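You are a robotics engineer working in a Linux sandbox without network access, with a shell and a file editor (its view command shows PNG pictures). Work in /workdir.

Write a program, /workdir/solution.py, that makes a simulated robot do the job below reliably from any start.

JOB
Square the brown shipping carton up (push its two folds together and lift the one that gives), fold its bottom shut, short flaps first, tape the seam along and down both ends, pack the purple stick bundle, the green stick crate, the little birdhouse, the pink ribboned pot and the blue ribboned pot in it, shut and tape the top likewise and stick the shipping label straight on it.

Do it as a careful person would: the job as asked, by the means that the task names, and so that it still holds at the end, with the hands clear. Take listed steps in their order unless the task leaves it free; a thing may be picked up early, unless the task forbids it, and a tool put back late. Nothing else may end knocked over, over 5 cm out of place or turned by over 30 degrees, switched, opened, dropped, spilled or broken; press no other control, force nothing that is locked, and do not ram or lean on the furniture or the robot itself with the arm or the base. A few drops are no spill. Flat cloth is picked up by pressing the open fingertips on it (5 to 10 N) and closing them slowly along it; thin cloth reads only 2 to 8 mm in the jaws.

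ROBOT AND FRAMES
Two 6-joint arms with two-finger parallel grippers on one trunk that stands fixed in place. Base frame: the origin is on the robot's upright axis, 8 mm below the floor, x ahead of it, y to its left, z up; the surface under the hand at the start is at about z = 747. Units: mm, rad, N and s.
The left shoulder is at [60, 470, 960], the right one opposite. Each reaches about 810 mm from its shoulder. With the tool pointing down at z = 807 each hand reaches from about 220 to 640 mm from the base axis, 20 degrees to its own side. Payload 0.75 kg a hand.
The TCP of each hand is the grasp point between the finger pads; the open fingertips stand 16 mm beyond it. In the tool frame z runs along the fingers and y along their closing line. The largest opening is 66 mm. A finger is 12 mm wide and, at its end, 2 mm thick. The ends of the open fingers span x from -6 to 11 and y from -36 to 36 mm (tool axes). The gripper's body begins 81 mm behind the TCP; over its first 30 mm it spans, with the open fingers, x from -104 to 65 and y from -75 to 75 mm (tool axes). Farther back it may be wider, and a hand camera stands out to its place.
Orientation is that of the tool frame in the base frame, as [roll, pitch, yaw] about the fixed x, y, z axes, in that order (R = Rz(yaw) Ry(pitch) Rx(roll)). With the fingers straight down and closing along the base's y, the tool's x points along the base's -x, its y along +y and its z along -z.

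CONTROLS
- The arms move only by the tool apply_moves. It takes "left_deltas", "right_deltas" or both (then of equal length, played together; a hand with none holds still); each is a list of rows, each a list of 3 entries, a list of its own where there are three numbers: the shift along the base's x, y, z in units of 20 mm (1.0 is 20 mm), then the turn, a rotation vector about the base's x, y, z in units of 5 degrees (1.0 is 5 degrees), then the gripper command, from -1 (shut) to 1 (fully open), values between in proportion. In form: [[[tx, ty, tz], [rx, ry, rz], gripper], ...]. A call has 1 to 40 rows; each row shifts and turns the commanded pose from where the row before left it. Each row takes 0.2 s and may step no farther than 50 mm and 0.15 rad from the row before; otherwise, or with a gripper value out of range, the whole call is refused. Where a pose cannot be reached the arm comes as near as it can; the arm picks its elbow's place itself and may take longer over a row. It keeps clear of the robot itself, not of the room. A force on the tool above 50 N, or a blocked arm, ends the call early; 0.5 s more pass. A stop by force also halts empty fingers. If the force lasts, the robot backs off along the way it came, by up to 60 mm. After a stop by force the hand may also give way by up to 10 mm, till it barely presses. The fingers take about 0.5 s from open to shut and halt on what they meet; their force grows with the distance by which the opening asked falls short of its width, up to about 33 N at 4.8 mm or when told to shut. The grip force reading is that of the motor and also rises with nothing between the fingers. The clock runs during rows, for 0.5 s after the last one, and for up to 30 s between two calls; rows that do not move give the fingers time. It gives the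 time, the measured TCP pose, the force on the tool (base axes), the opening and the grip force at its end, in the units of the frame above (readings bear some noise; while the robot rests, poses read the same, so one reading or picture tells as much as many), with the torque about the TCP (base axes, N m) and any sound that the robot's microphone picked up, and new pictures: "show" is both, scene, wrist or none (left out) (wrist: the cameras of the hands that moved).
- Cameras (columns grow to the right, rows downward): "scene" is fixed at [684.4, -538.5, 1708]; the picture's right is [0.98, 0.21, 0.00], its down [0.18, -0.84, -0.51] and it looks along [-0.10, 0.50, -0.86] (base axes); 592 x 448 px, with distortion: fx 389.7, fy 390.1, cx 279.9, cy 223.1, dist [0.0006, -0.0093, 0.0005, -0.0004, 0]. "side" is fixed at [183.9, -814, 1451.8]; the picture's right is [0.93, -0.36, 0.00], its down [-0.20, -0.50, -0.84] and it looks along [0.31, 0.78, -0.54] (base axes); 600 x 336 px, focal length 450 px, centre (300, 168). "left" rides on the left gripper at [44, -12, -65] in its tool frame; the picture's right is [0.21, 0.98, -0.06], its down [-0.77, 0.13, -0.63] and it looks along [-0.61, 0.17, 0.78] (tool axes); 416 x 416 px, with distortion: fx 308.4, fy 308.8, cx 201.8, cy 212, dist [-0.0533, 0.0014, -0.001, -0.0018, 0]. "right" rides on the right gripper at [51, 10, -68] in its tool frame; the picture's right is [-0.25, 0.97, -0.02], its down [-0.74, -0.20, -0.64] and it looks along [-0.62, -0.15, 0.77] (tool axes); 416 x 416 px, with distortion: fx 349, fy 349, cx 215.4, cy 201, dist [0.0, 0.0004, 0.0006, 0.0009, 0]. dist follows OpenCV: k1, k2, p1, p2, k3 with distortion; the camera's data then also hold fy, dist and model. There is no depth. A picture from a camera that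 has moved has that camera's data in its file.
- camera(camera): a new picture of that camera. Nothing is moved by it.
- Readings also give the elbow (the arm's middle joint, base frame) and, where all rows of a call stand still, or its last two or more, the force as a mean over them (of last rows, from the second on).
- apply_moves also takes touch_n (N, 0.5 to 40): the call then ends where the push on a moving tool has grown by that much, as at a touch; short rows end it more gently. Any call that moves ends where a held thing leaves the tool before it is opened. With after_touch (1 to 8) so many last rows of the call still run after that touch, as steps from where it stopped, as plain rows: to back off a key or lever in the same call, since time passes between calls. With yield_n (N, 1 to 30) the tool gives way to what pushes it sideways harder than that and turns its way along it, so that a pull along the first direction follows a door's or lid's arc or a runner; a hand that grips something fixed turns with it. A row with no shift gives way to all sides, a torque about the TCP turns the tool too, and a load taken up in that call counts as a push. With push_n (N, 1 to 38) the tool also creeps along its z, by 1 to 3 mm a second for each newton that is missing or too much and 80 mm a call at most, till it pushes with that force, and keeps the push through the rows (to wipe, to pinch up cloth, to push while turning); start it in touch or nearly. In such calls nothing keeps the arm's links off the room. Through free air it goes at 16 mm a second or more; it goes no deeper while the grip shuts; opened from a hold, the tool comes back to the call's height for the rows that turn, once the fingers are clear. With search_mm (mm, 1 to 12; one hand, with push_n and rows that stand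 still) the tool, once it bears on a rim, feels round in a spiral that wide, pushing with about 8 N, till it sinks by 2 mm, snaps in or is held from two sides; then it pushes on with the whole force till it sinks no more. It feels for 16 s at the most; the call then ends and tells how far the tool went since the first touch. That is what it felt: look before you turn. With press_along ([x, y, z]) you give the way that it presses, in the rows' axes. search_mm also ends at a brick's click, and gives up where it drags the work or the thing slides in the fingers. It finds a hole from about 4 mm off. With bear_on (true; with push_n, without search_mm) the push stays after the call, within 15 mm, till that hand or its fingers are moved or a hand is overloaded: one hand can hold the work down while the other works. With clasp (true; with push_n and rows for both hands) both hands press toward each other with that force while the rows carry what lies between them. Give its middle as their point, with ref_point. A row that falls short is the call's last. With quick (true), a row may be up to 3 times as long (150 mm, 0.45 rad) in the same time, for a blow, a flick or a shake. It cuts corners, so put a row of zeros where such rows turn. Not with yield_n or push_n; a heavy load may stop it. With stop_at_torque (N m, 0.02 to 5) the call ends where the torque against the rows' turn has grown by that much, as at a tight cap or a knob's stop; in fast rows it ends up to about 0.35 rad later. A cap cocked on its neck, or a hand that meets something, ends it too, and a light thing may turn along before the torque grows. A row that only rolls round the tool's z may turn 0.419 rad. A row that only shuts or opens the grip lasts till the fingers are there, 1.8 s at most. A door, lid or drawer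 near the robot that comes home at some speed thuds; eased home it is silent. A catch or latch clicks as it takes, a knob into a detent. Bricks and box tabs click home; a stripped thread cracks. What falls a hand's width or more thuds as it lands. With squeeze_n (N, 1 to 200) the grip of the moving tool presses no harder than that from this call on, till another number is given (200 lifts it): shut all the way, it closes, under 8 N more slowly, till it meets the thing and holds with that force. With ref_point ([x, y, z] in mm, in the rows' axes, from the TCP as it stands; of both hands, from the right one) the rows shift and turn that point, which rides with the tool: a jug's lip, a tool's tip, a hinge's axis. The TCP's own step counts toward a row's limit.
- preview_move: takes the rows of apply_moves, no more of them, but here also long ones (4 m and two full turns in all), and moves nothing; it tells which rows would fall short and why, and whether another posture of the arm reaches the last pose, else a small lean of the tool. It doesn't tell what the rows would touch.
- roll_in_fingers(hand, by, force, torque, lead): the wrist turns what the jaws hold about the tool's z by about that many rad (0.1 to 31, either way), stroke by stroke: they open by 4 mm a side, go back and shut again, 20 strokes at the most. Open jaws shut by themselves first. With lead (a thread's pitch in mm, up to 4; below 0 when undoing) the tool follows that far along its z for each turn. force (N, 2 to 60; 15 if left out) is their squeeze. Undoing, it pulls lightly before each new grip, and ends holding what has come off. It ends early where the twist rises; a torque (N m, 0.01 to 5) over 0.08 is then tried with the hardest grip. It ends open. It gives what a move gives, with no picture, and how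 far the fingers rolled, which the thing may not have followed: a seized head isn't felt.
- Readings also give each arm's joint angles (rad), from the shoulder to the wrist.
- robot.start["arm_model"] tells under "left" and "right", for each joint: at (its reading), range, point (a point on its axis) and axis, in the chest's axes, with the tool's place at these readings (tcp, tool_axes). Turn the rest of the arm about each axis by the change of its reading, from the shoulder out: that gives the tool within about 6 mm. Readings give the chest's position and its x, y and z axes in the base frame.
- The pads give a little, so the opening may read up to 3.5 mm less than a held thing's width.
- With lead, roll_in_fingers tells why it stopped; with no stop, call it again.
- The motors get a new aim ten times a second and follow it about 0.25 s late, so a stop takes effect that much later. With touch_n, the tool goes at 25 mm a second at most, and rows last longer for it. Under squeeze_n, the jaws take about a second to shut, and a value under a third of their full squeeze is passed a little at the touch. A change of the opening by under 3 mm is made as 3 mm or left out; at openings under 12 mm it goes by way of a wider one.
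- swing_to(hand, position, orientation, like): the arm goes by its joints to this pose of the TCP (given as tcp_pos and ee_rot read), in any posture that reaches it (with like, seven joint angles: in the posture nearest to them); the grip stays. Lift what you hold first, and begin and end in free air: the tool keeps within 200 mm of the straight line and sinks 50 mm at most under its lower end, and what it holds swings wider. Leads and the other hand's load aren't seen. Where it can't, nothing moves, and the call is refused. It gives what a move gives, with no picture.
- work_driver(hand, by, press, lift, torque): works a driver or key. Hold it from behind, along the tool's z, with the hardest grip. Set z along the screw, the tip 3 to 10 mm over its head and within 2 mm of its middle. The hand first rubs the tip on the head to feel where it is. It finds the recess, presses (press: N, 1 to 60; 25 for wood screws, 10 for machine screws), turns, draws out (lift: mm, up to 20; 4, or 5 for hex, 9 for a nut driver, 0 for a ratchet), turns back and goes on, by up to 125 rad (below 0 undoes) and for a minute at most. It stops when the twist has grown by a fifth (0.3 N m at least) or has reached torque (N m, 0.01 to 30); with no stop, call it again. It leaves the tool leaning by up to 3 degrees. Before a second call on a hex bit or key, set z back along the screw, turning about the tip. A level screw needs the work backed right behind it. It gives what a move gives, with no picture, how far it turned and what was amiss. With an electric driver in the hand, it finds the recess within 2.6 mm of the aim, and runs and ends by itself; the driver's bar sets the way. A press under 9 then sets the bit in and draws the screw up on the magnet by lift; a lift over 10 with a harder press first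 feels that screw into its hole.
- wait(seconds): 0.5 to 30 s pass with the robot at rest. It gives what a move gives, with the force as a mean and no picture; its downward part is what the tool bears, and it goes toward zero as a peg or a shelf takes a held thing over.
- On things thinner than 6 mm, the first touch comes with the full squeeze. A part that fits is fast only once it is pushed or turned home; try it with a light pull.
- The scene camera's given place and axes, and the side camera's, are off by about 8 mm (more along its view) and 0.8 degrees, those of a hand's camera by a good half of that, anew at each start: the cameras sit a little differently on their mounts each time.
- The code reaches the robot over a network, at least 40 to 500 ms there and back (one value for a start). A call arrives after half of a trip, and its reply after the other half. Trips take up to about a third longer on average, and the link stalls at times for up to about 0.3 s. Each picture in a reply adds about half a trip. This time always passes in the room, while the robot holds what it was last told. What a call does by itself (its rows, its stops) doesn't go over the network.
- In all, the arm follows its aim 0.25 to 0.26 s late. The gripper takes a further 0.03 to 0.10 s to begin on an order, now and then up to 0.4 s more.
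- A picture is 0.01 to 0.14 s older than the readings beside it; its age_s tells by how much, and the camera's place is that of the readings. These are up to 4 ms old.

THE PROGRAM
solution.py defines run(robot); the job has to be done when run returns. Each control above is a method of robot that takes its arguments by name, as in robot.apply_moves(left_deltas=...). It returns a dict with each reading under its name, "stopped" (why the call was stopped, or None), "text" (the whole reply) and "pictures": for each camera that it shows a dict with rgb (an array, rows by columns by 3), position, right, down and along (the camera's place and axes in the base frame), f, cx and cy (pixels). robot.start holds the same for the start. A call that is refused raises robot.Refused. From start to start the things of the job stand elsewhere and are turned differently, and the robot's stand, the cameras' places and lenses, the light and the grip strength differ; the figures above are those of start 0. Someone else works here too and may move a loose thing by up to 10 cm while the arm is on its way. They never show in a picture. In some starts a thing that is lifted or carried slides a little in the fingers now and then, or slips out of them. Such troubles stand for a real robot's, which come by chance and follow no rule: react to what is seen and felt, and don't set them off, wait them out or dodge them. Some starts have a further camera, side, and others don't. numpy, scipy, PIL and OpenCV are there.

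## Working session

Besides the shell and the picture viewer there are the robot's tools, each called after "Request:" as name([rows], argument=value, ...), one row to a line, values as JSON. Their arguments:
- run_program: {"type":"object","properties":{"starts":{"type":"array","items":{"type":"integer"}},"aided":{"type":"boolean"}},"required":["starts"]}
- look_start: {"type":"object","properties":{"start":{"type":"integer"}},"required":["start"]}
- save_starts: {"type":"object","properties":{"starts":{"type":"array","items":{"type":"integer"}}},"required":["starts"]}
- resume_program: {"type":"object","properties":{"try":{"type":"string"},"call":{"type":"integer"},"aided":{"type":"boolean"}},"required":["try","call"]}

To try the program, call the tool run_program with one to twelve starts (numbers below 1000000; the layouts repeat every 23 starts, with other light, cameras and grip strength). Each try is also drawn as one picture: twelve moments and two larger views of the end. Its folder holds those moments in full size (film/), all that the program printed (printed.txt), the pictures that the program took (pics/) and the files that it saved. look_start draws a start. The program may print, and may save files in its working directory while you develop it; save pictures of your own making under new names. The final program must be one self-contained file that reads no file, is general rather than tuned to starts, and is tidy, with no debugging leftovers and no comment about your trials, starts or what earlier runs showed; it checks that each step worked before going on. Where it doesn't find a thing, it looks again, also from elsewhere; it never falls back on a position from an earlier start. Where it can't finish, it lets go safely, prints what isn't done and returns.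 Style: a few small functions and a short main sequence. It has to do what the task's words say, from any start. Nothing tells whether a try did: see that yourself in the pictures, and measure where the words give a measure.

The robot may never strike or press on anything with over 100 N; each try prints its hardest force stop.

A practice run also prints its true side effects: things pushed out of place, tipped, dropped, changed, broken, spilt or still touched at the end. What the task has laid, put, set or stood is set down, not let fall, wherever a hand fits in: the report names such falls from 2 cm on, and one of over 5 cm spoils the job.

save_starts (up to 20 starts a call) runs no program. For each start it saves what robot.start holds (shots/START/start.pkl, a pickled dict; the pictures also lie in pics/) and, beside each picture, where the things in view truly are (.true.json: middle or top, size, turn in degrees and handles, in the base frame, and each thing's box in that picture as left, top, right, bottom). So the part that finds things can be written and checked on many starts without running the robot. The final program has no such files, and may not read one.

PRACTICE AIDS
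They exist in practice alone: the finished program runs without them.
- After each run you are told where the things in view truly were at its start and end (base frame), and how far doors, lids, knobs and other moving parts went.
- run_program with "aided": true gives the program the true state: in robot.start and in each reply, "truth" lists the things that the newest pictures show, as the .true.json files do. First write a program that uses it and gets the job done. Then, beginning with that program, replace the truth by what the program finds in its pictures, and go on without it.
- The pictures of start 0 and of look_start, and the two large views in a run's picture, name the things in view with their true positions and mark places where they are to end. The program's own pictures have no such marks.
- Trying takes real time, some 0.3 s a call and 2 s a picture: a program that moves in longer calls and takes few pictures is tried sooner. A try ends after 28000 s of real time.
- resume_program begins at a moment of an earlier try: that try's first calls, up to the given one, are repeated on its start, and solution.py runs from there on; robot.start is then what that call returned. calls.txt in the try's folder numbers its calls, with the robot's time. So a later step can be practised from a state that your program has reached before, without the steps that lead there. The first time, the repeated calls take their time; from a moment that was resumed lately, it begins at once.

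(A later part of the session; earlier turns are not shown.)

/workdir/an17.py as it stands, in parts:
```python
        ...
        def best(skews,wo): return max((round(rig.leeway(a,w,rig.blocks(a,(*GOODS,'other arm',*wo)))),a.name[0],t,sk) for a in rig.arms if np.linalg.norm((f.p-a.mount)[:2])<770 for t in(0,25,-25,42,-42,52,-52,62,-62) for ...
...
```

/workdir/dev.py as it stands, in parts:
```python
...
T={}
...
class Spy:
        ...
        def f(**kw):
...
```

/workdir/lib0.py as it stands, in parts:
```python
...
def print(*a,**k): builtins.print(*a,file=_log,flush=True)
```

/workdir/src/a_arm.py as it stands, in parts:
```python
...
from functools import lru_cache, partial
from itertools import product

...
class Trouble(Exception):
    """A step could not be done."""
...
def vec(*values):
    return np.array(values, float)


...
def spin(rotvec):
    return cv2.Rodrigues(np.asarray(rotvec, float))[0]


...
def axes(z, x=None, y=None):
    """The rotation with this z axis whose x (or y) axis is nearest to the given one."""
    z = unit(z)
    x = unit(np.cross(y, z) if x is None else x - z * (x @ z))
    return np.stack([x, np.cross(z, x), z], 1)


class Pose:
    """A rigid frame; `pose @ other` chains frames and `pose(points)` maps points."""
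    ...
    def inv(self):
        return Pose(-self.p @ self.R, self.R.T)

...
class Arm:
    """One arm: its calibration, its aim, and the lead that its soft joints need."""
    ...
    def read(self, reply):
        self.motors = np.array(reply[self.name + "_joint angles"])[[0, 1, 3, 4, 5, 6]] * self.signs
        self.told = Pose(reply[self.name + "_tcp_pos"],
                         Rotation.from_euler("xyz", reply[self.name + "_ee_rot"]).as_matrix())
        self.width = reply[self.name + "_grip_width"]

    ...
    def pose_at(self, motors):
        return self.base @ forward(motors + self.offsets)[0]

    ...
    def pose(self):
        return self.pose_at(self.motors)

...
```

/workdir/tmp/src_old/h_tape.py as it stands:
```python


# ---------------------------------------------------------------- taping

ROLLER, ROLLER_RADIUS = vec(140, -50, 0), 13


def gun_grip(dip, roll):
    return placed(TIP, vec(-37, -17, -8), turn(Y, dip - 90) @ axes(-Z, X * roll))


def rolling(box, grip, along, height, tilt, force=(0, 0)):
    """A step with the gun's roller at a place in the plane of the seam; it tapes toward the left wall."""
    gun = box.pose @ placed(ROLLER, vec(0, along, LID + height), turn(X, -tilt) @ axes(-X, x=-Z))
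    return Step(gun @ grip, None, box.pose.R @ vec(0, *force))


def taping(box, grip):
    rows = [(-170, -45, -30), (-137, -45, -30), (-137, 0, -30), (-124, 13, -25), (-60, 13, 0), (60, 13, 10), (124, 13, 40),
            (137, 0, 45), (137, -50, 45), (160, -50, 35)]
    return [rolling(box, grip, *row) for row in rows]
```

```bash
cd /workdir && cat src/g_fold.py src/h_tape.py src/i_pack.py src/j_label.py
```

```text
# ---------------------------------------------------------------- folding the flaps

SLANTS, ROLLS = (0, 15, -15, 30, -30), (1, -1)


def on_flap(box, side, roll, angle, opening, lean=0, force=0, slant=0, along=0, reach=73):
    """A step with the outer fingertip on a flap; the hand leans outward, and is slanted along the hinge."""
    flap = box.flap(side, angle)
    R = box.wall(side).R @ turn(Y, lean) @ turn(X, -slant) @ axes(-Z, y=X * roll)
    finger = pad(roll, max(opening, CARD)) + X * roll * np.clip(slant / 6, -6, 6)
    return Step(placed(finger, flap((CARD / 2, along, reach)), R), opening, -flap.R[:, 0] * force)


def shifted(step, shift, opening=None):
    return Step(step.to + shift, step.grip if opening is None else opening)


def astride(box, side, step, opening):
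    """The steps that set open jaws over a flap's edge and bring it to a step made for an upright flap."""
    away = box.flap(side, box.upper[side])(Z * 88) - box.flap(side, 0)(Z * 88)
    return [shifted(step, shift, opening) for shift in (away + Z * 45, away, 0)]


def spreading(box, side, slant, roll):
    """The way of a hand that bends a flap outward from within."""
    def push(angle, force):
        flap = box.flap(side, angle)
        R = box.wall(side).R @ turn(X, -slant) @ axes(-Z, y=X * roll)
        return Step(placed(pad(roll, CARD), flap((-CARD / 2, 0, 66)), R), 0, flap.R[:, 0] * force)

    first, last = push(box.upper[side] + 16, 0), push(-25, 0)
    return [[shifted(first, Z * 60), first, push(0, 1), push(-20, 2), push(-40, 3), push(-60, 3), push(-80, 4)],
            [push(-55, 1), last, shifted(last, Z * 70)]]


def gathering(box, side, slant, roll):
    """The way of a hand that stands a spread flap up again, leaning out just enough for its neighbours."""
    upright = on_flap(box, side, roll, 0, 0, slant=slant)
    return [[astride(box, side, upright, 45), on_flap(box, side, roll, 8, 45, 0, 3, slant)],
            [shifted(upright, 0, 45), shifted(upright, Z * 50, 45)]]


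def tucking(found, box, side, slant, roll):
    """The way of a hand that pinches a short flap, squares the tube at its place, folds the flap in and leaves."""
    rows = [(0, 0, 0, 0), (15, 0, 0, 0), (17, 30, 0, 2), (28, 34, 3, 3), (45, 34, 10, 4), (65, 26, 20, 5),
            (85, 16, 27, 5), (103, 16, 25, 6), (95, 16, 25, 5), (70, 16, 20, 0)]
    *tuck, ease = [on_flap(box, side, roll, *row, np.interp(row[0], (25, 85), (slant, 0))) for row in rows]
    return [astride(found, side, on_flap(found, side, roll, 0, 0, slant=slant), 45), [0, 0, 0, *tuck],
            [ease, shifted(on_flap(box, side, roll, 50, 16, 20, 0, slant), Z * 62)]]


def closing_back(box, slant):
    """The way of a hand that holds the left flap down with one finger while its jaws bend the back flap over it,
    and then shuts that flap until its open jaws stand across the seam, a fingertip on each long flap."""
    def fork(angle, opening, reach, force=0):
        grip = placed(TIP, vec(0, 64, reach), turn(X, -slant) @ axes(-Z, y=X))
        return Step(box.flap(BACK, angle) @ grip, opening, -Z * force)

    rows = [(15, 20, -20, 0, slant, 62, 12), (5, OPEN, 0, 0, slant, 62, 14), (8, OPEN, 0, 0, slant, 62, 62)]
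    rows += [(angle, OPEN, 6, 3 + angle / 12, slant, 62, 66 - angle / 8) for angle in (25, 45, 60, 75, 88)]
    return [[fork(0, 56, 108), fork(0, 56, 50), fork(0, 56, 5, 5), fork(0, 14, 5, 5), fork(22, 11, 6, 5), fork(44, 11, 9, 5)],
            [on_flap(box, BACK, 1, *row) for row in rows + [(90, OPEN, 0, 24, slant, 62, 54)]]]


def closing_front(box, roll):
    """The way of a hand that pushes the front flap shut, opposite the other hand, bears on it and leaves."""
    def push(angle, force):
        return on_flap(box, FRONT, roll, angle, 0, 35, force, 25, -22, 62)

    shut = [push(angle, np.interp(angle, (-5, 15, 90), (0, 4.5, 10))) for angle in np.linspace(box.upper[FRONT] - 17, 90, 8)]
    return [[shifted(shut[0], Z * 50), *shut, push(90, 18)], [push(90, 0), shifted(push(90, 0), Z * 80)]]


def braced(rig, arm, way, **pace):
    """Leads one arm along a way while the other stays where it is and takes up the sideways push."""
    other = rig.other(arm)
    forces = [other.force * Z - step.force * (X + Y) for step in steps_of(way)]
    rig.move({arm: way, other: [Step(other.aim, None, force) for force in forces]}, **pace)


def approach_flaps(rig, sides, make, slants=SLANTS):
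    """Brings each hand to the start of a way for its flap; returns the legs of both ways in pairs."""
    ways = {arm: rig.choose(arm, (make(side, *style) for style in product(slants, ROLLS)), ("carton", "other arm"))
            for arm, side in zip(rig.arms, sides)}
    rig.travel(ways)
    return zip(*ways.values())


def fold_shut(rig, found, place):
    """Folds the upper flaps shut with the carton at a place, short ones first; the left hand stays on the seam."""
    left, right = rig.arms
    box = found.but(pose=place, shear=0)
    enter, tuck, leave = approach_flaps(rig, (LEFT, RIGHT), partial(tucking, found, box))
    rig.both(enter, speed=60);probe(rig,'enter')
    rig.both(tuck, speed=60);probe(rig,'tucked')
    rig.go(left, leave[0])
    box = see_carton(rig, box.but(upper=box.upper * (1, 0, 1, 0) + (0, 55, 0, 95))).but(shear=0)
    fork, shut_back = back = rig.choose(left, (closing_back(box, slant) for slant in (58, 64, 52, 68, 48)), ("carton", "other arm"), 22)
    rig.travel({left: back})
    rig.go(left, fork, speed=60);probe(rig,'fork')
    rig.go(right, leave[1])
    shut_front, leave = front = rig.choose(right, (closing_front(box, roll) for roll in ROLLS), ("carton",))
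    rig.travel({right: front})
    braced(rig, right, shut_front, speed=60);probe(rig,'front')
    braced(rig, left, shut_back, speed=60)
    rig.go(right, leave)
    return see_carton(rig, box.but(upper=SHUT))


# ---------------------------------------------------------------- taping

ROLLER = vec(140, -50, 0)
GUN_GRIP = placed(TIP, vec(-37, -17, -8), axes(-Z, X))
# The roller's place along the seam and above the lid, the gun's tilt, and its push along the seam and upward.
TO_FIRST_END = [(-185, 30, -30), (-175, -48, -30), (-150, -48, -30)]
UP_FIRST_END = [(-136, -48, -30, 4.5), (-136, -25, -30, 4.5, 2), (-136, 0, -30, 3, 2), (-136, 22, -30, 0, 2)]
TO_MIDDLE = [(-118, 22, -30, 1, 1), (-116, 15, -28, 1, -6), (-90, 15, -15, 2, -7), (-50, 15, 0, 2, -7), (15, 15, 0, 2, -7)]
DOWN_LAST_END = [(70, 15, 15, 2, -7), (116, 15, 40, 2, -6), (130, 15, 48, 2), (147, 12, 52, 2), (147, -8, 55, 0, -1),
                 (136, -10, 55, -4, -1), (136, -48, 55, -4, -1), (150, -44, 50), (155, 30, 30), (160, 85, 20)]


def gun_parts(gun):
    """The roll, the handle and the nose."""
    return [Block(gun @ Pose((30, 7, 0)), (110, 110, 56), 55), Block(gun @ Pose((-93, -17, 0)), (120, 24, 34)),
            Block(gun @ Pose((112, -33, 0), turn(Z, -32)), (92, 36, 56), 12)]


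def rolling(box, rows):
    """Steps that lead the gun's roller in the plane of the seam; it tapes toward the left wall."""
    def step(along, height, tilt, forward=0, upward=0):
        gun = box.pose @ placed(ROLLER, vec(0, along, LID + height), turn(X, -tilt) @ axes(-X, x=-Z))
        return Step(gun @ GUN_GRIP, None, box.pose.R @ vec(0, forward, upward))

    return [step(*row) for row in rows]


def stepping_aside(box, start, slant):
    """The way of the hand on the seam to a place beside it, out of the gun's path."""
    beside = box.pose @ placed(TIP + X * 6, vec(57, 45, LID), turn(Z, -60) @ turn(X, -slant) @ axes(-Z, y=X))
    return [start, start + Z * 30, beside + Z * 30, beside, Step(beside, OPEN, -20 * Z)]


def take_gun(rig):
    right = rig.right
    gun = see_gun(rig)
    grip = gun @ GUN_GRIP
    rig.travel({right: [Step(grip + Z * 70, 50), grip, grip + Z * 200]})
    rig.go(right, grip, speed=60)
    rig.settle(right)
    rig.go(right, 0, 0, 0, 0)
    right.load, right.contact = (0.3, GUN_GRIP.inv(X * 10)), GUN_GRIP.inv(ROLLER)
    right.cargo = np.vstack([part.outline(-1, 1) for part in gun_parts(GUN_GRIP.inv)])
    rig.go(right, grip + Z * 200)
    return grip, rig.room.pop("gun")


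def return_gun(rig, grip, blocks):
    right = rig.right
    rig.travel({right: [grip + Z * 200, grip]})
    rig.go(right, grip + Z * 15)
    rig.go(right, grip + -Z, speed=40)
    right.load, right.contact, right.cargo = NO_LOAD, TIP, TIP
    rig.go(right, grip, 50, 50, 50, grip + Z * 90)
    rig.room["gun"] = blocks


def tape_seam(rig, box):
    """Tapes up one end, along the seam that the left hand holds shut, and down the other end."""
    left, right = rig.arms
    rest = take_gun(rig)
    way = [rolling(box, rows) for rows in (TO_FIRST_END, UP_FIRST_END, TO_MIDDLE, DOWN_LAST_END)]
    log('tape leeway',[round(rig.leeway(right,w,[b for k in('table','stand') for b in rig.room[k]])) for w in way])
    rig.travel({right: way})
    rig.go(right, way[0])
    rig.settle(right);gun_in_hand(rig,GUN_GRIP)
    braced(rig, right, way[1], speed=35);probe(rig,'up')
    braced(rig, right, way[2], speed=35);probe(rig,'mid')
    rig.go(left, rig.choose(left, (stepping_aside(box, left.goal, s) for s in (50, 42, 58)), ("carton", "other arm")), speed=60)
    for s in way[3]: braced(rig, right, [s], speed=35);probe(rig,'down')
    rig.go(left, left.goal, left.goal + Z * 90)
    return_gun(rig, *rest)


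# ---------------------------------------------------------------- packing

Kind = namedtuple("Kind", "size radius hold_height symmetry")
Berth = namedtuple("Berth", "arm tilt pose room points")
GOODS = {"purple stick bundle": Kind((112, 30, 24), 0, 21, 180), "green stick crate": Kind((74, 48, 32), 0, 27, 180),
         "little birdhouse": Kind((50, 46, 62), 0, 42, 90), "pink ribboned pot": Kind((50, 50, 61), 24, 48, 20),
         "blue ribboned pot": Kind((50, 50, 61), 24, 48, 20)}
FLOOR = -RIM + CARD / 2


def solid(kind, foot):
    return Block(foot @ Pose(Z * kind.size[2] / 2), kind.size, kind.radius)


def holding(kind, tilt):
    return Pose(Z * (kind.hold_height - abs(tilt) / 7), turn(Y, tilt) @ DOWN)


def fetching(kind, foot, tilt):
    """The ways of a hand down to a good, from each side that is alike."""
    for angle in range(0, 360, kind.symmetry):
        grip = foot @ Pose(R=turn(Z, angle)) @ holding(kind, tilt)
        yield [Step(grip @ Pose(-Z * 55) + Z * 25, OPEN), grip]


def berths(rig, box, name, foot, gone):
    """Where in the carton a good could be set down, by which arm and with which tilt of the hand."""
    kind, found = GOODS[name], []
    spots = grid(np.linspace(-48, 48, 9), np.linspace(-84, 84, 15), (FLOOR,))
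    outline = grid((-0.5, 0, 0.5), (-0.5, 0, 0.5), (0.25,)) * kind.size
    if kind.radius:
        outline[:, :2] *= 25 / np.maximum(np.linalg.norm(outline[:, :2], axis=1, keepdims=True), 25)
    lining = box.but(pose=Pose()).lining()
    for arm, tilt in product(rig.arms, (0, 15, -15, 30, -30, 42, -42, 52, -52)):
        blocks = rig.blocks(arm, (name, "other arm", *gone))
        leeway = max(rig.leeway(arm, way, blocks) for way in fetching(kind, foot, tilt)) + 7
        grip = holding(kind, tilt)
        shape = np.vstack([outline, grip(hand_points(kind.size[1] + 12))])
        lowest = shape[np.argsort(shape[:, 2])[:70]]
        for R in [turn(Z, yaw) for yaw in range(0, 360, 15)] if leeway > 2 else ():
            wrists = box.pose(spots + R @ grip(-Z * HAND)) + Z * 100 - arm.mount
            room = np.minimum((REACH - np.linalg.norm(wrists, axis=1)) * 0.7, leeway)
            room = np.minimum(room, clearance(spots[:, None] + shape @ R.T, lining))
            found += [Berth(arm, tilt, Pose(spots[k], R), room[k], spots[k] + lowest @ R.T)
                      for k in np.flatnonzero(room > 2)]
    return found


def arranged(options, placed_last, gap, chance):
    """A berth for each good in turn such that all keep this gap, or None."""
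    left = {}
    for name, spots in options.items():
        room = clearance(np.array([spot.points for spot in spots]), placed_last) if placed_last else [gap] * len(spots)
        left[name] = [spot for spot, space in zip(spots, room) if min(space, spot.room) >= gap]
        if not left[name]:
            return None
    if not left:
        return {}
    name = next(iter(left))
    spots = left.pop(name)
    for k in chance.permutation(len(spots))[:3 + len(left)]:
        rest = arranged(left, [solid(GOODS[name], spots[k].pose)], gap, chance)
        if rest is not None:
            return {name: spots[k], **rest}
    return None


def stowage(rig, box, goods, packed):
    """The roomiest berths for the goods beside those that are packed."""
    names = list(goods)
    options = {name: berths(rig, box, name, goods[name], names[:k]) for k, name in enumerate(names)}
    for gap in np.arange(12, 1, -0.5) if all(options.values()) else ():
        plan = arranged(options, packed, gap, np.random.default_rng(int(2 * gap)))
        if plan:
            log('stowage',gap,[(b.arm.name[0],b.tilt,b.pose.p[:2],round(b.pose.yaw)) for b in plan.values()])
            return plan
    raise Trouble("the goods find no room in the carton")


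def stowing(box, kind, berth):
    """The way of a hand that sets a good down in the carton and leaves."""
    down = box.pose @ berth.pose @ holding(kind, berth.tilt)
    above = down + Z * 185 + 40 * unit((berth.arm.mount - down.p) * (X + Y))
    opening = kind.size[1] + 12
    return [above, down + Z * 100, down + Z * 15, Step(down + -Z, None, -2 * Z), None, Step(down, opening), None, None,
            down + Z * 100, above]


# ---------------------------------------------------------------- the label

LABEL = vec(114, 76, 0)


def label_grip(heading, pitch):
    """A hand that pinches the label's free end, about its middle; x leads to the other end."""
    R = turn(Z, heading) @ turn(Y, pitch) @ axes(X, x=Y)
    return placed(TIP, vec(-43, -np.clip(heading / 2, -24, 24), 0), R)
```

```bash
cd /workdir && cat dev.py; cat tmp/survey1.py; cat d.sh show.sh hands.sh; ls tmp
```

```text
"""practice helpers: loads src/*.py into one namespace, adds logging and truth"""
import sys,glob,pickle,builtins,time,traceback
for _f in sorted(glob.glob('/workdir/src/*.py')): exec(compile(open(_f).read(),_f,'exec'))
np.set_printoptions(precision=1,suppress=True,linewidth=200)
_log=None
def log(*a):
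    global _log
    if _log is None: _log=open('log.txt','w')
    builtins.print(*a,file=_log,flush=True)
DOWN=axes(-Z,-X)
T={}
HALT=[1];KEEP=[1]
class Halt(Exception): pass
def halting(f):
    def g(robot):
        try: f(robot)
        except (Halt,Trouble) as e: log('HALT',repr(e),[l.lineno for l in traceback.extract_tb(e.__traceback__)])
    return g
class Spy:
    def __init__(s,robot): s._r=robot;s.start=robot.start;s.Refused=robot.Refused;s.n=0;s.upd(robot.start);s.last=robot.start
    def upd(s,r):
        for x in r.get('truth') or []: T[x['name'].replace('brown shipping carton ','').replace('brown shipping ','')]=dict(x,n=s.n)
    def __getattr__(s,k):
        def f(**kw):
            try: r=getattr(s._r,k)(**kw)
            except s.Refused as e: log('REFUSED',k,e,np.degrees(kw.get('like',0)),[np.degrees(s.last[a+'_joint angles']) for a in('left','right')],s.last['text'][-600:]);raise
            s.n+=1;s.upd(r)
            if 'clock' in r: s.last=r
            if r.get('stopped'):
                log('!! STOP call',s.n,r['stopped'][:110])
                if HALT and 'force' in r['stopped']: raise Halt()
            for l in r['text'].split('\n'):
                if any(w in l.lower() for w in('sound','heard','thud','click','micro','short','reach')): log('  ~',s.n,l[:150])
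            if k=='camera' and KEEP: pickle.dump(dict(pic=r['pictures'][kw['camera']],read={a:b for a,b in s.last.items() if a not in('pictures','arm_model','truth')},T=dict(T)),open(f"c{s.n:03d}_{kw['camera']}.pkl",'wb'))
            return r
        return f
def short(k): return ''.join(w[0] for w in k.split())
def state(rig,tag='',*pics):
    for p in pics: rig.robot.camera(camera=p)
    c=T.get('carton',{});n=rig.robot.n
    log('##',n,tag,[int(x) for x in c.get('centre',[])],c.get('yaw'),c.get('tilt'),'' if c.get('n')==n else '?',' '.join(f"{short(k)}={v['now']:.0f}{'' if v['n']==n else '?'}" for k,v in sorted(T.items(),key=lambda kv:kv[0].split()[1:]+kv[0].split()) if 'now' in v))
def rep(rig,tag='',*arms):
    for a in arms or rig.arms:
        log('  ',rig.robot.n,tag,a.name,a.pose.p,'err',a.pose.p-a.goal.p,'dq',np.degrees(a.motors-a.aim),'w',a.width,'F',rig.robot.last[a.name+'_contact_force'])
CAL={(19,'left'):([.4,-.6,0,-1.8,-1,2.2],[-.7,1.2,-4.3]),(19,'right'):([.2,.4,-.7,-.8,1.1,1.],[1.9,0,-1.0]),(5,'left'):([.7,.4,-.3,-2.2,.9,3],[4.3,2.1,1.7]),(5,'right'):([.2,0,.1,-1.5,3.4,-.4],[11.7,3.3,.4]),(3,'left'):([-1.1,.1,.1,3.7,1.7,-1.2],[7.4,-3.1,.4]),(3,'right'):([1,.2,-.1,-3.1,1.1,-1.3],[4.9,2,1.9])}
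def setup(robot,s=None):
    rig=Rig(Spy(robot))
    for a in rig.arms:
        if s is not None: a.offsets=np.radians(CAL[s,a.name][0]);a.base=Pose(a.mount+CAL[s,a.name][1])
        if robot.start[a.name+'_grip_force']>15: a.grip=0
    return rig
class FakeRobot:
    """kinematics only"""
    class Refused(Exception): pass
    def __init__(s,n):
        import json
        s.start=pickle.load(open(f'/workdir/shots/{n}/start.pkl','rb'));tr=[]
        for f in sorted(glob.glob(f'/workdir/shots/{n}/pics/*.true.json')):
            d=json.load(open(f));tr+=d if isinstance(d,list) else d['things']
        s.start['truth']=tr;s.fake=True
    def __getattr__(s,k):
        return lambda **kw:dict(s.start,stopped=None,text='',truth=[])
def dry(run,n):
    import os;os.makedirs('/tmp/dry',exist_ok=True);os.chdir('/tmp/dry')
    def note(self,reply):
        self.reply=reply
        for a in self.arms: a.motors=a.aim.copy()
        return reply
    def swing(self,arm): arm.sure=True
    Rig.note=note;Rig.swing=swing
    try: run(FakeRobot(n))
    finally: print(open('log.txt').read())
def qs(rig,tag=''): log('   q',tag,*[np.degrees(a.aim).round() for a in rig.arms])
def thing(k): 
    t=T[k];log('   T',k,t['n'],t['centre'],t.get('yaw'),t.get('tilt'),t.get('handles',''),t.get('foot_top_z'))
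def mark(rig,tag='',**extra):
    n=rig.robot.n;log('== mark',n,tag)
    pickle.dump(dict(arms=[a.__dict__ for a in rig.arms],T=dict(T),extra=extra),open(f'mark{n}.pkl','wb'))
def resume(robot,tr,n):
    d=pickle.load(open(glob.glob(f'/workdir/runs/{tr:03d}_*/mark{n}.pkl')[0],'rb'));T.update(d['T'])
    if isinstance(robot,FakeRobot): robot.start['truth']=[]
    rig=Rig(Spy(robot));rig.robot.n=n;rig.reply=robot.start
    for a,s in zip(rig.arms,d['arms']): a.__dict__.update(s);a.base=Pose(a.mount+s['shift']) if 'shift' in s and 'base' not in s else a.base
    return rig,d['extra']
PROBE=['side']
def probe(rig,tag=''):
    if isinstance(rig.robot._r,FakeRobot): return qs(rig,tag)
    if PROBE:
        state(rig,tag,*PROBE);log('      err',*[(a.pose.p-a.goal.p).round() for a in rig.arms],[a.width for a in rig.arms])
def true_room(rig,zt):
    rig.room['table']=[Block(Pose((500,0,zt-50)),(2000,2000,100))];rig.room['stand']=[Block(Pose((0,0,735)),(360,1400,200))]
    for k,t in T.items():
        if k.split()[-1] in('bundle','crate','birdhouse','pot'): rig.room[k]=[Block(Pose(t['centre'],turn(Z,t['yaw'])),t['size'],24 if 'pot' in k else 0)]
def true_box(rig,guess,flipped=False,lying=False):
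    """the carton from the truth"""
    if isinstance(rig.robot._r,FakeRobot): b=guess
    else:
        rig.robot.camera(camera='scene');rig.robot.camera(camera='side');n=rig.robot.n
        names=['back wall','left wall','carton','right wall'];fl=['back','left','front','right']
        if flipped: names[0],names[2]=names[2],names[0];fl[0],fl[2]=fl[2],fl[0]
        w=max((k for k in names if k!='carton' and k in T),key=lambda k:T[k]['n']);sh=(T[w]['now']-90)*(1 if w=='back wall' else -1)*(-1 if flipped else 1)
        ang=lambda e:[T.get(f'{f} {e} flap',{}).get('now',0) for f in fl]
        up,lo=(ang('top'),ang('bottom')) if flipped else (ang('bottom'),ang('top'))
        mk=lambda p:Carton(Pose(guess.pose.p+vec(p[0],p[1],0),turn(Z,p[2])@guess.pose.R),sh,up,lo)
        def res(p):
            b=mk(p);r=[b.wall(i).p-T[k]['centre'] for i,k in enumerate(names) if k in T and T[k]['n']>=n-1]
            for e,nm in((1,'top' if flipped else 'bottom'),(-1,'bottom' if flipped else 'top')):
                r+=[b.flap(i,0,e).p-T[k]['pivot'] for i,k in enumerate(f'{f} {nm} flap' for f in fl) if k in T and T[k]['n']>=n-1]
            return np.ravel(r)
        r=least_squares(res,[0.1,0.1,0.1]);b=mk(r.x);log('   box moved',r.x,'res',np.abs(r.fun).max().round(1),'yaw',round(b.pose.yaw),b.pose.p,'shear',round(sh),b.upper)
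    rig.room['carton']=b.bulk();return b
def pick(rig,a,f,*opts):
    o=sorted([(round(float(rig.leeway(a,f(*p),rig.blocks(a,('carton',))))),p) for p in product(*opts)],reverse=True,key=lambda x:min(x[0],15));log(a.name,o[:4]);return f(*o[0][1])
def steps(rig,ways,**k):
    for st in zip(*ways.values()): rig.move({a:[s] for a,s in zip(ways,st)},**k);probe(rig)
def true_gun(rig,s=19):
    import an12
    g=T.get('red tape gun') or an12.truth(s)['red tape gun'];return Pose(g['centre'],turn(Z,g['yaw']))
def gun_in_hand(rig,H):
    """roller's true offset from where it is thought to be, in the gun frame"""
    if isinstance(rig.robot._r,FakeRobot): return
    rig.robot.camera(camera='right');g=T['red tape gun'];P=(rig.right.pose@H.inv).inv;c,h=P([g['centre'],g['handles'][0]]);d=c-h
    log('      gun',g['n']==rig.robot.n,'centre',c,'dip %.0f swing %.0f'%(np.degrees(np.arctan2(d[2],d[0])),np.degrees(np.arctan2(d[1],d[0]))-10.4))
def look(rig,arm,at,frm,tag='look',s=19):
    p=pickle.load(open(f'/workdir/shots/{s}/start.pkl','rb'));a=Arm(arm.name,p);p=p['pictures'][arm.name]
    mount=a.told.inv@Pose(p['position'],np.array([p['right'],p['down'],p['along']]).T)
    w=rig.choose(arm,([Step(Pose(frm,axes(at-frm,x=vec(1,.1,.2))@turn(Z,r))@mount.inv,66)] for r in range(0,360,30)),least=12)
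    rig.travel({arm:w});state(rig,tag,arm.name)
def inspect(rig,box,G,H):
    L,R=rig.arms
    rig.go(L,Step(L.goal),L.goal+vec(0,60,90));rig.go(R,R.goal+Z*110)
    w=[G@H+Z*200,G@H+Z*3,50,50,50,G@H+Z*90];rig.travel({R:w});rig.go(R,*w[1:]);R.load=NO_LOAD;R.contact=R.cargo=TIP
    B=box.pose@Pose(Z*LID)
    look(rig,R,B((0,-110,-20)),B((-50,-240,90)));look(rig,L,B((0,110,-20)),B((30,250,80)))
def fresh(rig,n):
    rig.robot.n=n
    if not isinstance(rig.robot._r,FakeRobot):
        for a in rig.arms: a.read(rig.robot.start);a.restart();a.grip=0 if rig.robot.start[a.name+'_grip_force']>15 else a.width
def full_room(rig,s,zt):
    import an12
    t=an12.truth(s);true_room(rig,zt);b=an12.blocks(t)
    rig.room['gun']=[b[k] for k in('roll','handle','nose') if k in b]
    if s==19: rig.room['board']=[Block(Pose((781,-28,868),turn(Z,4)@turn(Y,20)),(30,420,300))];rig.room['feeder']=[Block(Pose((698,-330,773),turn(Z,-9)),(120,110,76))]
def foot(t): return Pose((*t['centre'][:2],t['foot_top_z'][0]),turn(Z,t['yaw']))
FLIP=[False]
def cheat():
    global see_carton,see_gun
    see_carton=lambda rig,g:true_box(rig,g,FLIP[0]);see_gun=true_gun
import sys; sys.path.insert(0,'/workdir')
from dev import *
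SURVEY=[((330,330,1150),(400,330,740),0),((500,330,1130),(580,300,740),-40),((400,80,1150),(460,60,740),50),((330,60,1150),(640,40,760),0),
((280,330,1120),(620,130,770),70),((450,350,1080),(700,80,790),-70),((400,-30,1050),(720,40,810),130),((450,150,1000),(750,30,830),180),
((300,150,980),(720,40,820),-130),((480,20,1100),(700,40,790),-90),((380,-120,1020),(720,30,820),170),((380,230,950),(720,50,810),20)]
KEEP.clear()
def camera_pose(p): return Pose(p['position'],axes(p['along'],p['right']))
@halting
def run(robot):
    rig=setup(robot);rig.room={'table':[Block(Pose((500,0,735)),(2000,2000,200))],'back':[Block(Pose((900,0,735)),(520,2000,600))]}
    out=[]
    park=lambda a:[Pose((290,400*a.side,1050),DOWN)]
    rig.travel({a:park(a) for a in rig.arms})
    def snap(c):
        p=rig.robot.camera(camera=c)['pictures'][c];out.append((c,p,{k:v for k,v in rig.reply.items() if k[:4] in('left','righ')}))
    for c in robot.start['pictures']:
        if c in('scene','side'): snap(c)
    for a in rig.arms:
        mount=Arm(a.name,robot.start).told.inv@camera_pose(robot.start['pictures'][a.name]);m=vec(1,a.side,1)
        for frm,at,roll in SURVEY:
            frm,at=m*frm,m*at
            try: w=rig.choose(a,([Pose(frm,axes(at-frm,y=-Z)@turn(Z,180+a.side*(roll+r)))@mount.inv] for r in(0,25,-25,50,-50)),enough=20,least=10)
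            except Trouble: log('skip',a.name,frm);continue
            rig.travel({a:w});rig.go(a,None);snap(a.name);qs(rig)
        rig.travel({a:park(a)})
    pickle.dump(dict(V=out,T=T,start={k:v for k,v in robot.start.items()}),open('survey.pkl','wb'))
if __name__=='__main__': dry(run,19)
OMP_NUM_THREADS=1 OPENBLAS_NUM_THREADS=1 python3 solution.py 2>&1 | grep -v '^##\| T \|^   q\|^ *[~^]*$' | cut -c1-200 | tail -${1:-8}
d=${D:-$(sh last.sh)}; sed 's/[bflr][bt]f=-\?0?\? //g; s/ dq \[[^]]*\]//; s/\. / /g; s/\.\]/]/g; s/  */ /g' $d/log.txt | tr '\n' '@' | sed 's/@ err/ err/g' | tr '@' '\n' | sed "s, [lr]w=[0-9]*?\?,,g; s, [bflr][bt]f=-\?[012]?\? , ,g; s, [bflr][bt]f=-\?[012]?\? , ,g" | cut -c1-190; cp $d/film.png tmp/m.png
d=${D:-$(sh last.sh)}; python3 mont.py tmp/m.png ${2:-4} 1 $(ls $d/pics/*_left.png $d/pics/*_right.png | grep -v /000_ | sort | tail -${1:-2})
a.png
b.png
dev_old.py
fits.pkl
flip1.py
fold_test.py
label1.py
m.png
m1.png
m2.png
o1
o2
src_old
survey1.py
t.py
tape1.py
tape2.py
tape3.py
```

View /workdir/start0/pics/000_scene.png

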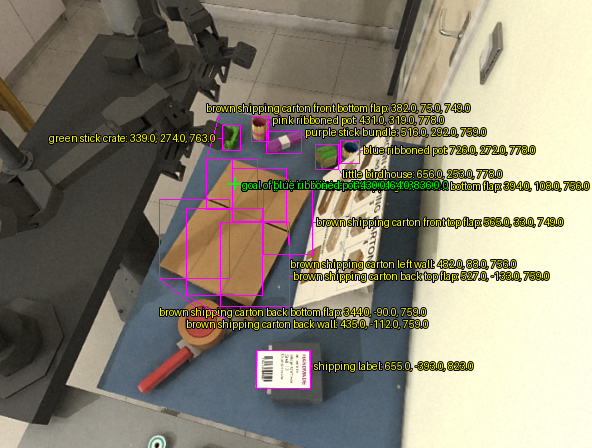

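```bash
cd /workdir && cat > tmp/sv.py <<'E'
import pickle,sys,numpy as np,cv2
d=pickle.load(open(f'runs/075_start{sys.argv[1]}/survey.pkl','rb'))
ims=[p['rgb'] for c,p,r in d['V'] if c in('left','right')]
print([(c,p['rgb'].shape,{k:(np.round(v,3).tolist() if k!='model' else v) for k,v in p.items() if k not in('rgb','position','right','down','along')}) for c,p,r in d['V'][:3]+d['V'][-1:]])
ims=[cv2.resize(i,(312,312),interpolation=cv2.INTER_AREA) for i in ims]
while len(ims)%6: ims.append(ims[0]*0)
cv2.imwrite('tmp/m.png',np.vstack([np.hstack(ims[i:i+6]) for i in range(0,len(ims),6)])[...,::-1])
E
python3 tmp/sv.py 6; cat an5.py | head -80
```

```text
[('scene', (448, 592, 3), {'f': 590.9, 'cx': 294.8, 'cy': 231.6, 'fy': 592.7, 'dist': [0.008, 0.006, -0.001, 0.0, 0.0], 'model': 'radial', 'age_s': 0.033}), ('side', (336, 600, 3), {'f': 461.6, 'cx': 300.0, 'cy': 168.0, 'age_s': 0.044}), ('left', (416, 416, 3), {'f': 305.0, 'cx': 210.6, 'cy': 219.5, 'fy': 306.0, 'dist': [-0.026, 0.015, -0.0, 0.001, 0.0], 'model': 'radial', 'age_s': 0.046}), ('right', (416, 416, 3), {'f': 338.3, 'cx': 210.4, 'cy': 211.2, 'fy': 337.9, 'dist': [-0.038, 0.015, -0.001, -0.0, 0.0], 'model': 'radial', 'age_s': 0.037})]
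from an4 import *
def grav(h,q):
    # joint torques of gravity, rough masses
    R=Rz(q[0]);s=SH[h];e=s+R@Ry(q[1]+OFF)@Z*L1;R2=R@Ry(q[1]+q[2]);w=e+R2@Z*L2;R3=R2@Rz(q[3]);R5=R3@Ry(q[4])@Rz(q[5])
    m=[(.8,s+(e-s)*.7),(.32,e+(w-e)*.35),(.42,e+(w-e)*.84),(.12,w+R5@Z*45),(.55,w+R5@A(-12,0,100))]
    t=lambda o,ax,k:sum(np.cross(p-o,-Z*mm*9.81e-3)@ax for mm,p in m[k:])
    return A(0,t(s,R@Y,0),t(e,R@Y,1),t(w,R2@Z,3),t(w,R3@Y,3),t(w,R5@Z,4))
if __name__=='__main__':
  P=segs()[0];OUT=pickle.load(open('tmp/fits.pkl','rb'))
  for s,o in OUT.items():
    Pw=P@o['R'].T+o['O']
    for h in HANDS:
        F=[f for f in o['F'] if f['h']==h and np.median(abs(f['res']))<.4 and len(f['res'])>120]
        for f in F:
            r=f['r'];f['qq']=q6(h,r[h+'_joint angles']);f['p']=A(*r[h+'_tcp_pos']);f['R']=Rot.from_euler('xyz',r[h+'_ee_rot']).as_matrix();c=f['pic']
            f['Rc']=f['R'].T@np.stack([c['right'],c['down'],c['along']],1);f['tc']=f['R'].T@(c['position']-f['p']);f['g']=grav(h,f['qq']);f['J']=jac(h,f['qq'])
        def cam(f,x):
            dq=np.radians(x[:6]+x[12:18]*f['g']+x[18:24]*np.tanh(f['g']/.03));d=f['J']@dq
            R=Rot.from_rotvec(d[3:]).as_matrix()@f['R'];p=f['p']+d[:3]*1e3;C=R@Rot.from_rotvec(np.radians(x[6:9])).as_matrix()@f['Rc'];t=p+R@(f['tc']+x[9:12])
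            B=Rot.from_rotvec(np.radians(x[24:27])).as_matrix();t=SH[h]+B@(t-SH[h])+x[27:30];C=B@C
            return dict(f['pic'],position=t,right=C[:,0],down=C[:,1],along=C[:,2],f=f['pic']['f']*(1+x[30]/100),fy=f['pic']['fy']*(1+x[30]/100))
        print(s,h,len(F),'own',np.median(abs(np.concatenate([f['res'] for f in F]))).round(2),'mount sd',np.std([f['tc'] for f in F],0))
        for nm,idx in dict(mount=np.r_[6:12],off=np.r_[0:5,6:12],flex=np.r_[0:5,6:12,13:17],back=np.r_[0:5,6:12,13:17,21:24],base=np.r_[0:5,6:12,13:17,21:24,24:26,27:31]).items():
            def res(y):
                x=np.zeros(31);x[idx]=y
                return np.concatenate([((project(cam(f,x),Pw[f['idx']])-f['q'])*f['n']).sum(1) for f in F]+[y*.1])
            r=least_squares(res,np.zeros(len(idx)),loss='soft_l1');print('  ',nm,np.median(abs(r.fun)).round(2),r.x.round(1) if nm in('flex','base') else '')
```

View /workdir/tmp/m.png

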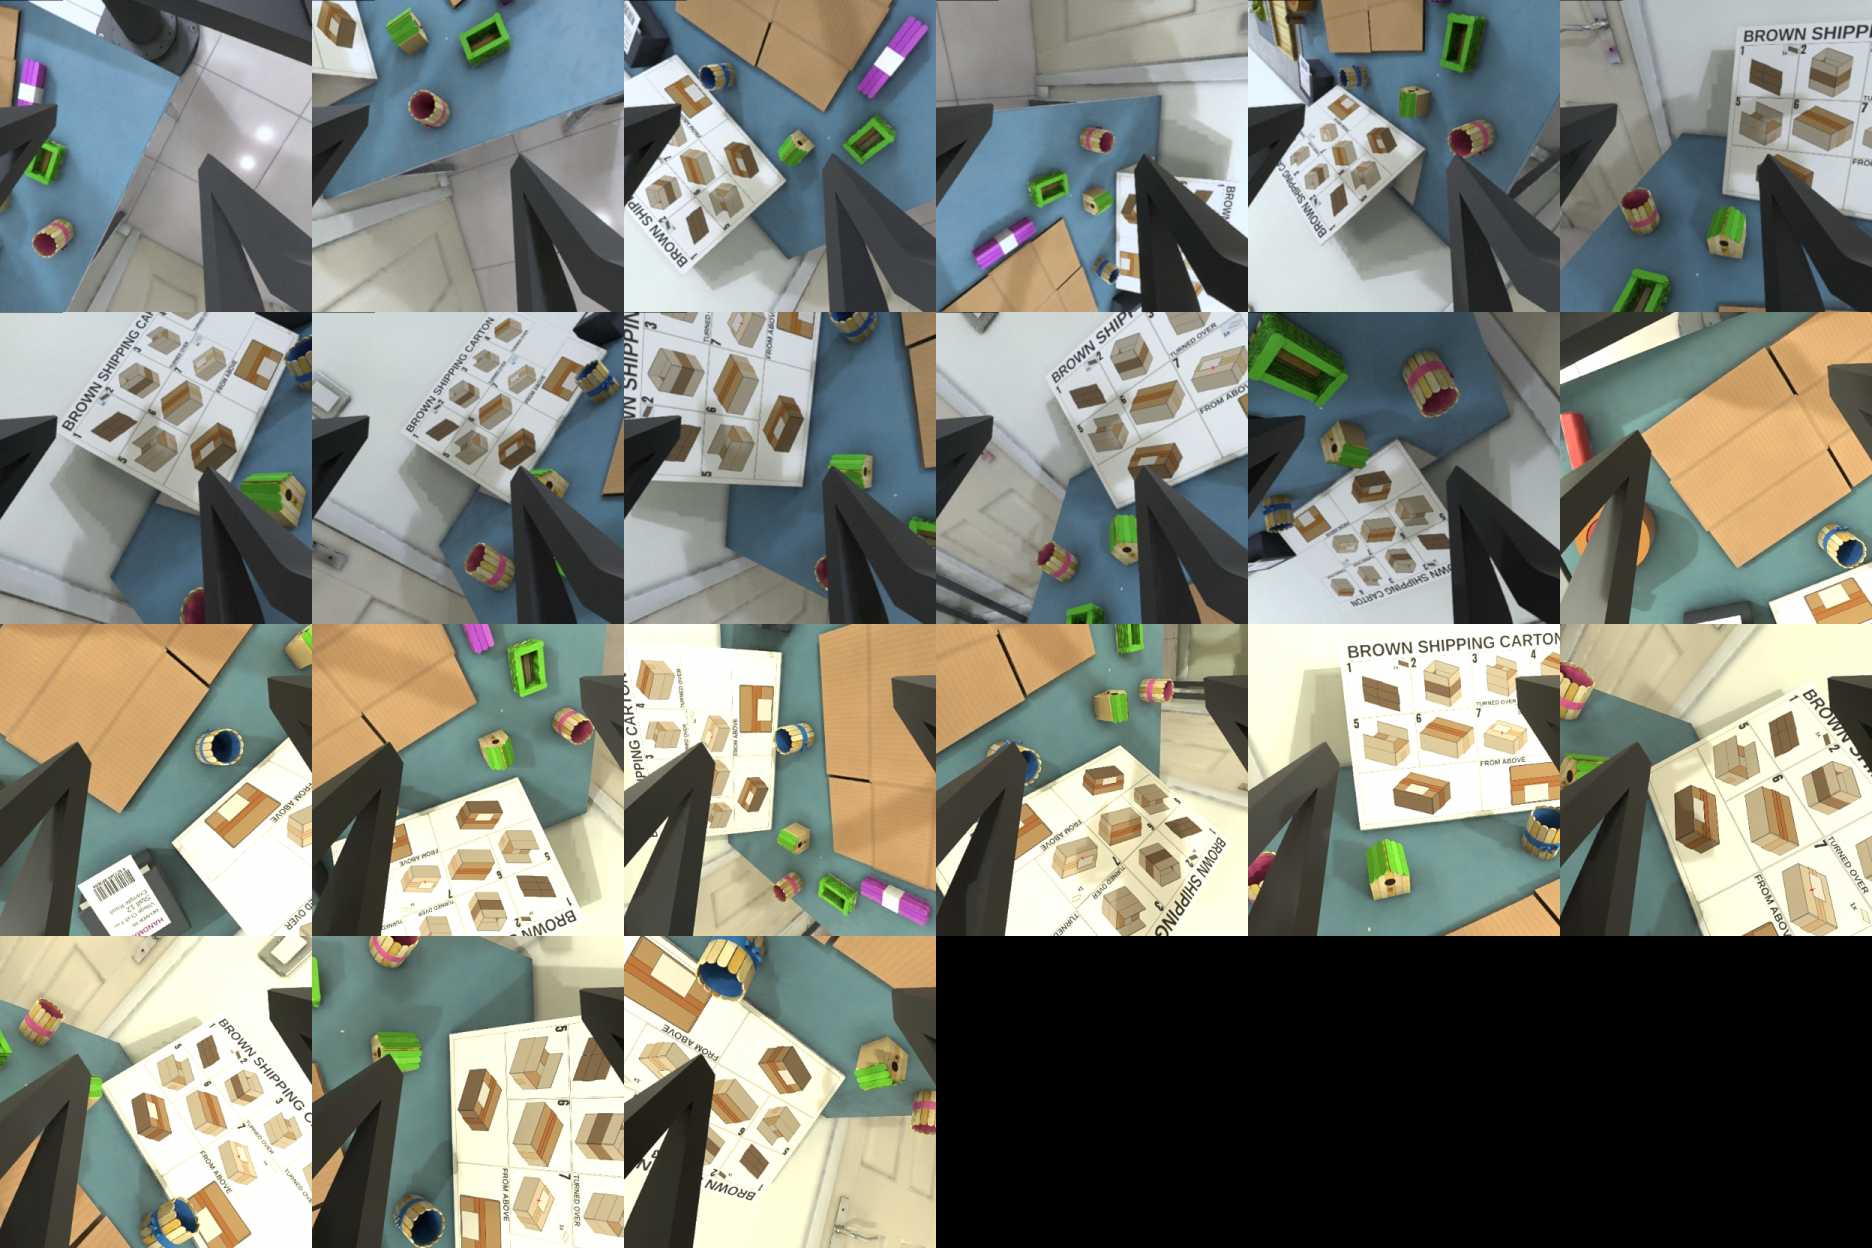

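```bash
cd /workdir && cat > src/d_camera.py <<'E'


# ---------------------------------------------------------------- cameras and calibration

def nudge(values):
    """A small shift in mm and turn in degrees."""
    return Pose(values[:3], spin(np.radians(values[3:6])))


class Camera:
    """A hand's camera: its lens, its place on the tool and its colour cast."""

    def __init__(self, arm, picture):
        self.arm, self.zoom, self.balance = arm, 1.0, np.ones(3)
        self.mount = self.told = arm.told.inv @ Pose(picture["position"], axes(picture["along"], vec(*picture["right"])))
        self.focal = vec(picture["f"], picture.get("fy", picture["f"]))
        self.centre = vec(picture["cx"], picture["cy"]) - 0.5
        self.size = picture["rgb"].shape[1::-1]
        K = np.vstack([np.column_stack([np.diag(self.focal), self.centre]), Z])
        self.maps = cv2.initUndistortRectifyMap(K, vec(*picture.get("dist", [0] * 5)), None, K, self.size, cv2.CV_32FC1)


class View:
    """A picture, freed of distortion, with the joint angles at which it was taken."""

    def __init__(self, camera, picture):
        self.camera, self.motors = camera, camera.arm.motors
        self.rgb = cv2.remap(picture["rgb"], *camera.maps, cv2.INTER_CUBIC, borderMode=cv2.BORDER_REPLICATE)
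        self.update()

    def update(self):
        self.pose = self.camera.arm.pose_at(self.motors) @ self.camera.mount
        self.focal = self.camera.focal * self.camera.zoom

    def project(self, points):
        local = (points - self.pose.p) @ self.pose.R
        return local[..., :2] / np.maximum(local[..., 2:], 5) * self.focal + self.camera.centre

    def rays(self, pixels):
        return np.insert((pixels - self.camera.centre) / self.focal, 2, 1, -1) @ self.pose.R.T


def matched(views):
    """For pairs of views, the pixels that seem to show the same spots."""
    sift, features, pairs = cv2.SIFT_create(700, contrastThreshold=0.02, enable_precise_upscale=True), [], []
    for view in views:
        keys, looks = sift.detectAndCompute(view.rgb, None)
        if len(keys) > 10:
            features.append((view, np.array([key.pt for key in keys]), np.sqrt(looks / looks.sum(1, keepdims=True))))
    for (a, at_a, looks_a), (b, at_b, looks_b) in combinations(features, 2):
        unlike = 1 - looks_a @ looks_b.T
        best, (first, second) = unlike.argmin(1), np.partition(unlike, 1, 1)[:, :2].T
        good = (first < 0.6 * second) & (unlike.argmin(0)[best] == np.arange(len(best)))
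        good &= np.linalg.norm(at_a - at_b[best], axis=1) > 6
        pairs.append((a, b, at_a[good], at_b[best[good]]))
    return pairs


def crossing(a, b, at_a, at_b):
    """Where the rays of matched pixels pass each other, and by how many pixels they miss."""
    u, v, between = a.rays(at_a), b.rays(at_b), b.pose.p - a.pose.p
    normal, across_u, across_v = np.cross(u, v), np.cross(between, u), np.cross(between, v)
    depth = (across_v * normal).sum(1) / (normal * normal).sum(1)
    miss = normal @ between / np.sqrt((across_u ** 2 + across_v ** 2).sum(1))
    return a.pose.p + u * depth[:, None], miss * a.focal[0]


def agreeing(pairs, within):
    kept = [np.abs(crossing(*pair)[1]) < within for pair in pairs]
    return [(a, b, at_a[good], at_b[good]) for (a, b, at_a, at_b), good in zip(pairs, kept) if good.sum() >= 6]


# How far the joints' zeros, the shoulder's frame, the camera's mount and its focal length may be off.
DOUBT = np.concatenate([np.radians([0.7, 0.6, 0.6, 2.5, 2.5, 2.5]), [4, 4, 3, 0.25, 0.25, 0.01], [3, 3, 3, 0.3, 0.3, 0.3], [0.01]])


def calibrate(cameras, views):
    """Fits both arms and their cameras so that all views agree; returns the spots seen and the typical miss."""
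    def misses(x):
        for camera, values in zip(cameras, x.reshape(2, -1) * DOUBT):
            camera.arm.offsets, camera.arm.base = values[:6], nudge(values[6:]) + camera.arm.mount
            camera.mount, camera.zoom = camera.told @ nudge(values[12:]), 1 + values[18]
        for view in views:
            view.update()
        miss = np.concatenate([crossing(*pair)[1] for pair in pairs]) * 3 / within
        return np.concatenate([miss / np.hypot(1, miss) * 0.6, x])

    every, x = matched(views), np.zeros(2 * len(DOUBT))
    for within in (45, 12, 4, 1.5):
        pairs = agreeing(every, within)
        if len(pairs) < 30:
            raise Trouble("the hands' pictures have too little in common")
        fit = least_squares(misses, x, max_nfev=8)
        x = fit.x
    spots, miss = (np.concatenate(part) for part in zip(*(crossing(*pair) for pair in pairs)));calibrate.fit=fit;calibrate.pairs=pairs;calibrate.misses=misses
    misses(x)
    return spots, np.median(np.abs(miss))
E
sed -i 's/^from itertools import product/from itertools import combinations, product/' src/a_arm.py
cat > an18.py <<'E'
from dev import *
def load(path):
    d=pickle.load(open(path,'rb'));st=d['start']
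    arms={n:Arm(n,st) for n in('left','right')};cams={n:Camera(a,st['pictures'][n]) for n,a in arms.items()};V=[]
    for c,p,r in d['V']:
        if c in arms: arms[c].read(r);V.append(View(cams[c],p))
    return d,list(cams.values()),V
if __name__=='__main__':
  for s in (2,3,6,19):
    d,cams,V=load(f'runs/075_start{s}/survey.pkl');t=time.time()
    spots,m=calibrate(cams,V);f=calibrate.fit
    print(s,len(V),'pairs',len(calibrate.pairs),'cross',sum(len(p[2]) for p in calibrate.pairs if p[0].camera is not p[1].camera),'n',len(spots),'miss %.2f'%m,'t %.1f'%(time.time()-t))
    C=np.linalg.inv(f.jac.T@f.jac);sc=DOUBT.copy();sc[:6]=np.degrees(sc[:6]);sc[-1]*=100
    for k in (0,1): print('  ',(f.x.reshape(2,-1)[k]*sc));print('  +-',np.sqrt(np.diag(C)).reshape(2,-1)[k]*sc)
E
OMP_NUM_THREADS=1 python3 an18.py
```

```text
2 21 pairs 151 cross 4565 n 10928 miss 0.24 t 19.1
   [-0.6  0.   0.2  1.8  0.   2.  -0.5 -1.   1.2  0.3 -0.1 -0.   2.   1.9 -3.9  0.2 -0.1 -0.  -1.1]
  +- [0.3 0.1 0.  0.  0.  0.3 3.7 2.9 2.5 0.2 0.2 0.  0.3 0.2 0.6 0.  0.2 0.2 0.2]
   [ 0.3 -1.   0.6 -0.1 -0.5  1.5  0.5  1.  -1.2 -0.4  0.1  0.  -3.  -0.3  2.   0.2  0.2  0.2 -0.2]
  +- [0.3 0.1 0.  0.  0.  0.3 3.7 2.9 2.5 0.2 0.2 0.  0.3 0.3 0.7 0.  0.2 0.2 0.2]
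3 21 pairs 143 cross 4785 n 10255 miss 0.25 t 18.2
   [-1.1  0.2 -0.3  3.8  1.8 -0.9 -0.3 -1.9 -2.1  0.2  0.1 -0.  -0.8 -1.2 -5.2  0.4  0.3  0.2  1. ]
  +- [0.3 0.1 0.  0.  0.  0.3 3.7 2.9 2.4 0.2 0.2 0.  0.4 0.2 0.6 0.  0.2 0.2 0.1]
   [ 0.9  0.9 -0.3 -3.1  1.2 -1.3  0.3  1.9  2.1  0.1 -0.1  0.  -0.9 -1.   0.9 -0.5  0.3  0.2 -0. ]
  +- [0.3 0.1 0.  0.  0.  0.3 3.7 2.9 2.4 0.2 0.2 0.  0.4 0.2 0.6 0.  0.2 0.3 0.2]
6 21 pairs 150 cross 3301 n 8322 miss 0.27 t 19.9
   [ 0.3  0.3 -0.2 -0.9 -0.8  4.3  0.6 -0.5  0.6 -0.  -0.3  0.   2.3 -0.5 -3.3 -0.3  0.4  0.3 -0.6]
  +- [0.3 0.1 0.1 0.  0.  0.3 3.7 2.9 2.5 0.2 0.2 0.  0.3 0.2 0.7 0.  0.2 0.2 0.2]
   [-0.  -0.2 -0.8 -0.4 -0.   1.5 -0.6  0.5 -0.6 -0.   0.3 -0.   0.2  5.2  6.7 -0.1  0.   0.1  0. ]
  +- [0.3 0.1 0.  0.  0.  0.3 3.7 2.9 2.5 0.2 0.2 0.  0.3 0.3 0.6 0.  0.2 0.2 0.2]
19 20 pairs 129 cross 4347 n 9317 miss 0.24 t 16.9
   [ 0.1 -0.3  0.1 -1.7 -1.   2.7  0.1  1.5  0.9 -0.2  0.2  0.  -0.7 -0.6  3.1 -0.  -0.   0.1  0.1]
  +- [0.3 0.1 0.1 0.  0.  0.3 3.7 2.9 2.5 0.2 0.2 0.  0.3 0.3 0.7 0.  0.2 0.2 0.2]
   [-0.   0.6 -0.6 -0.8  1.1  1.4 -0.1 -1.5 -0.9  0.1 -0.2 -0.  -4.8 -3.1 -0.2 -0.4  0.5  0.5  0.2]
  +- [0.3 0.1 0.1 0.  0.  0.3 3.7 2.9 2.5 0.2 0.2 0.  0.4 0.3 0.7 0.  0.2 0.2 0.2]
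```

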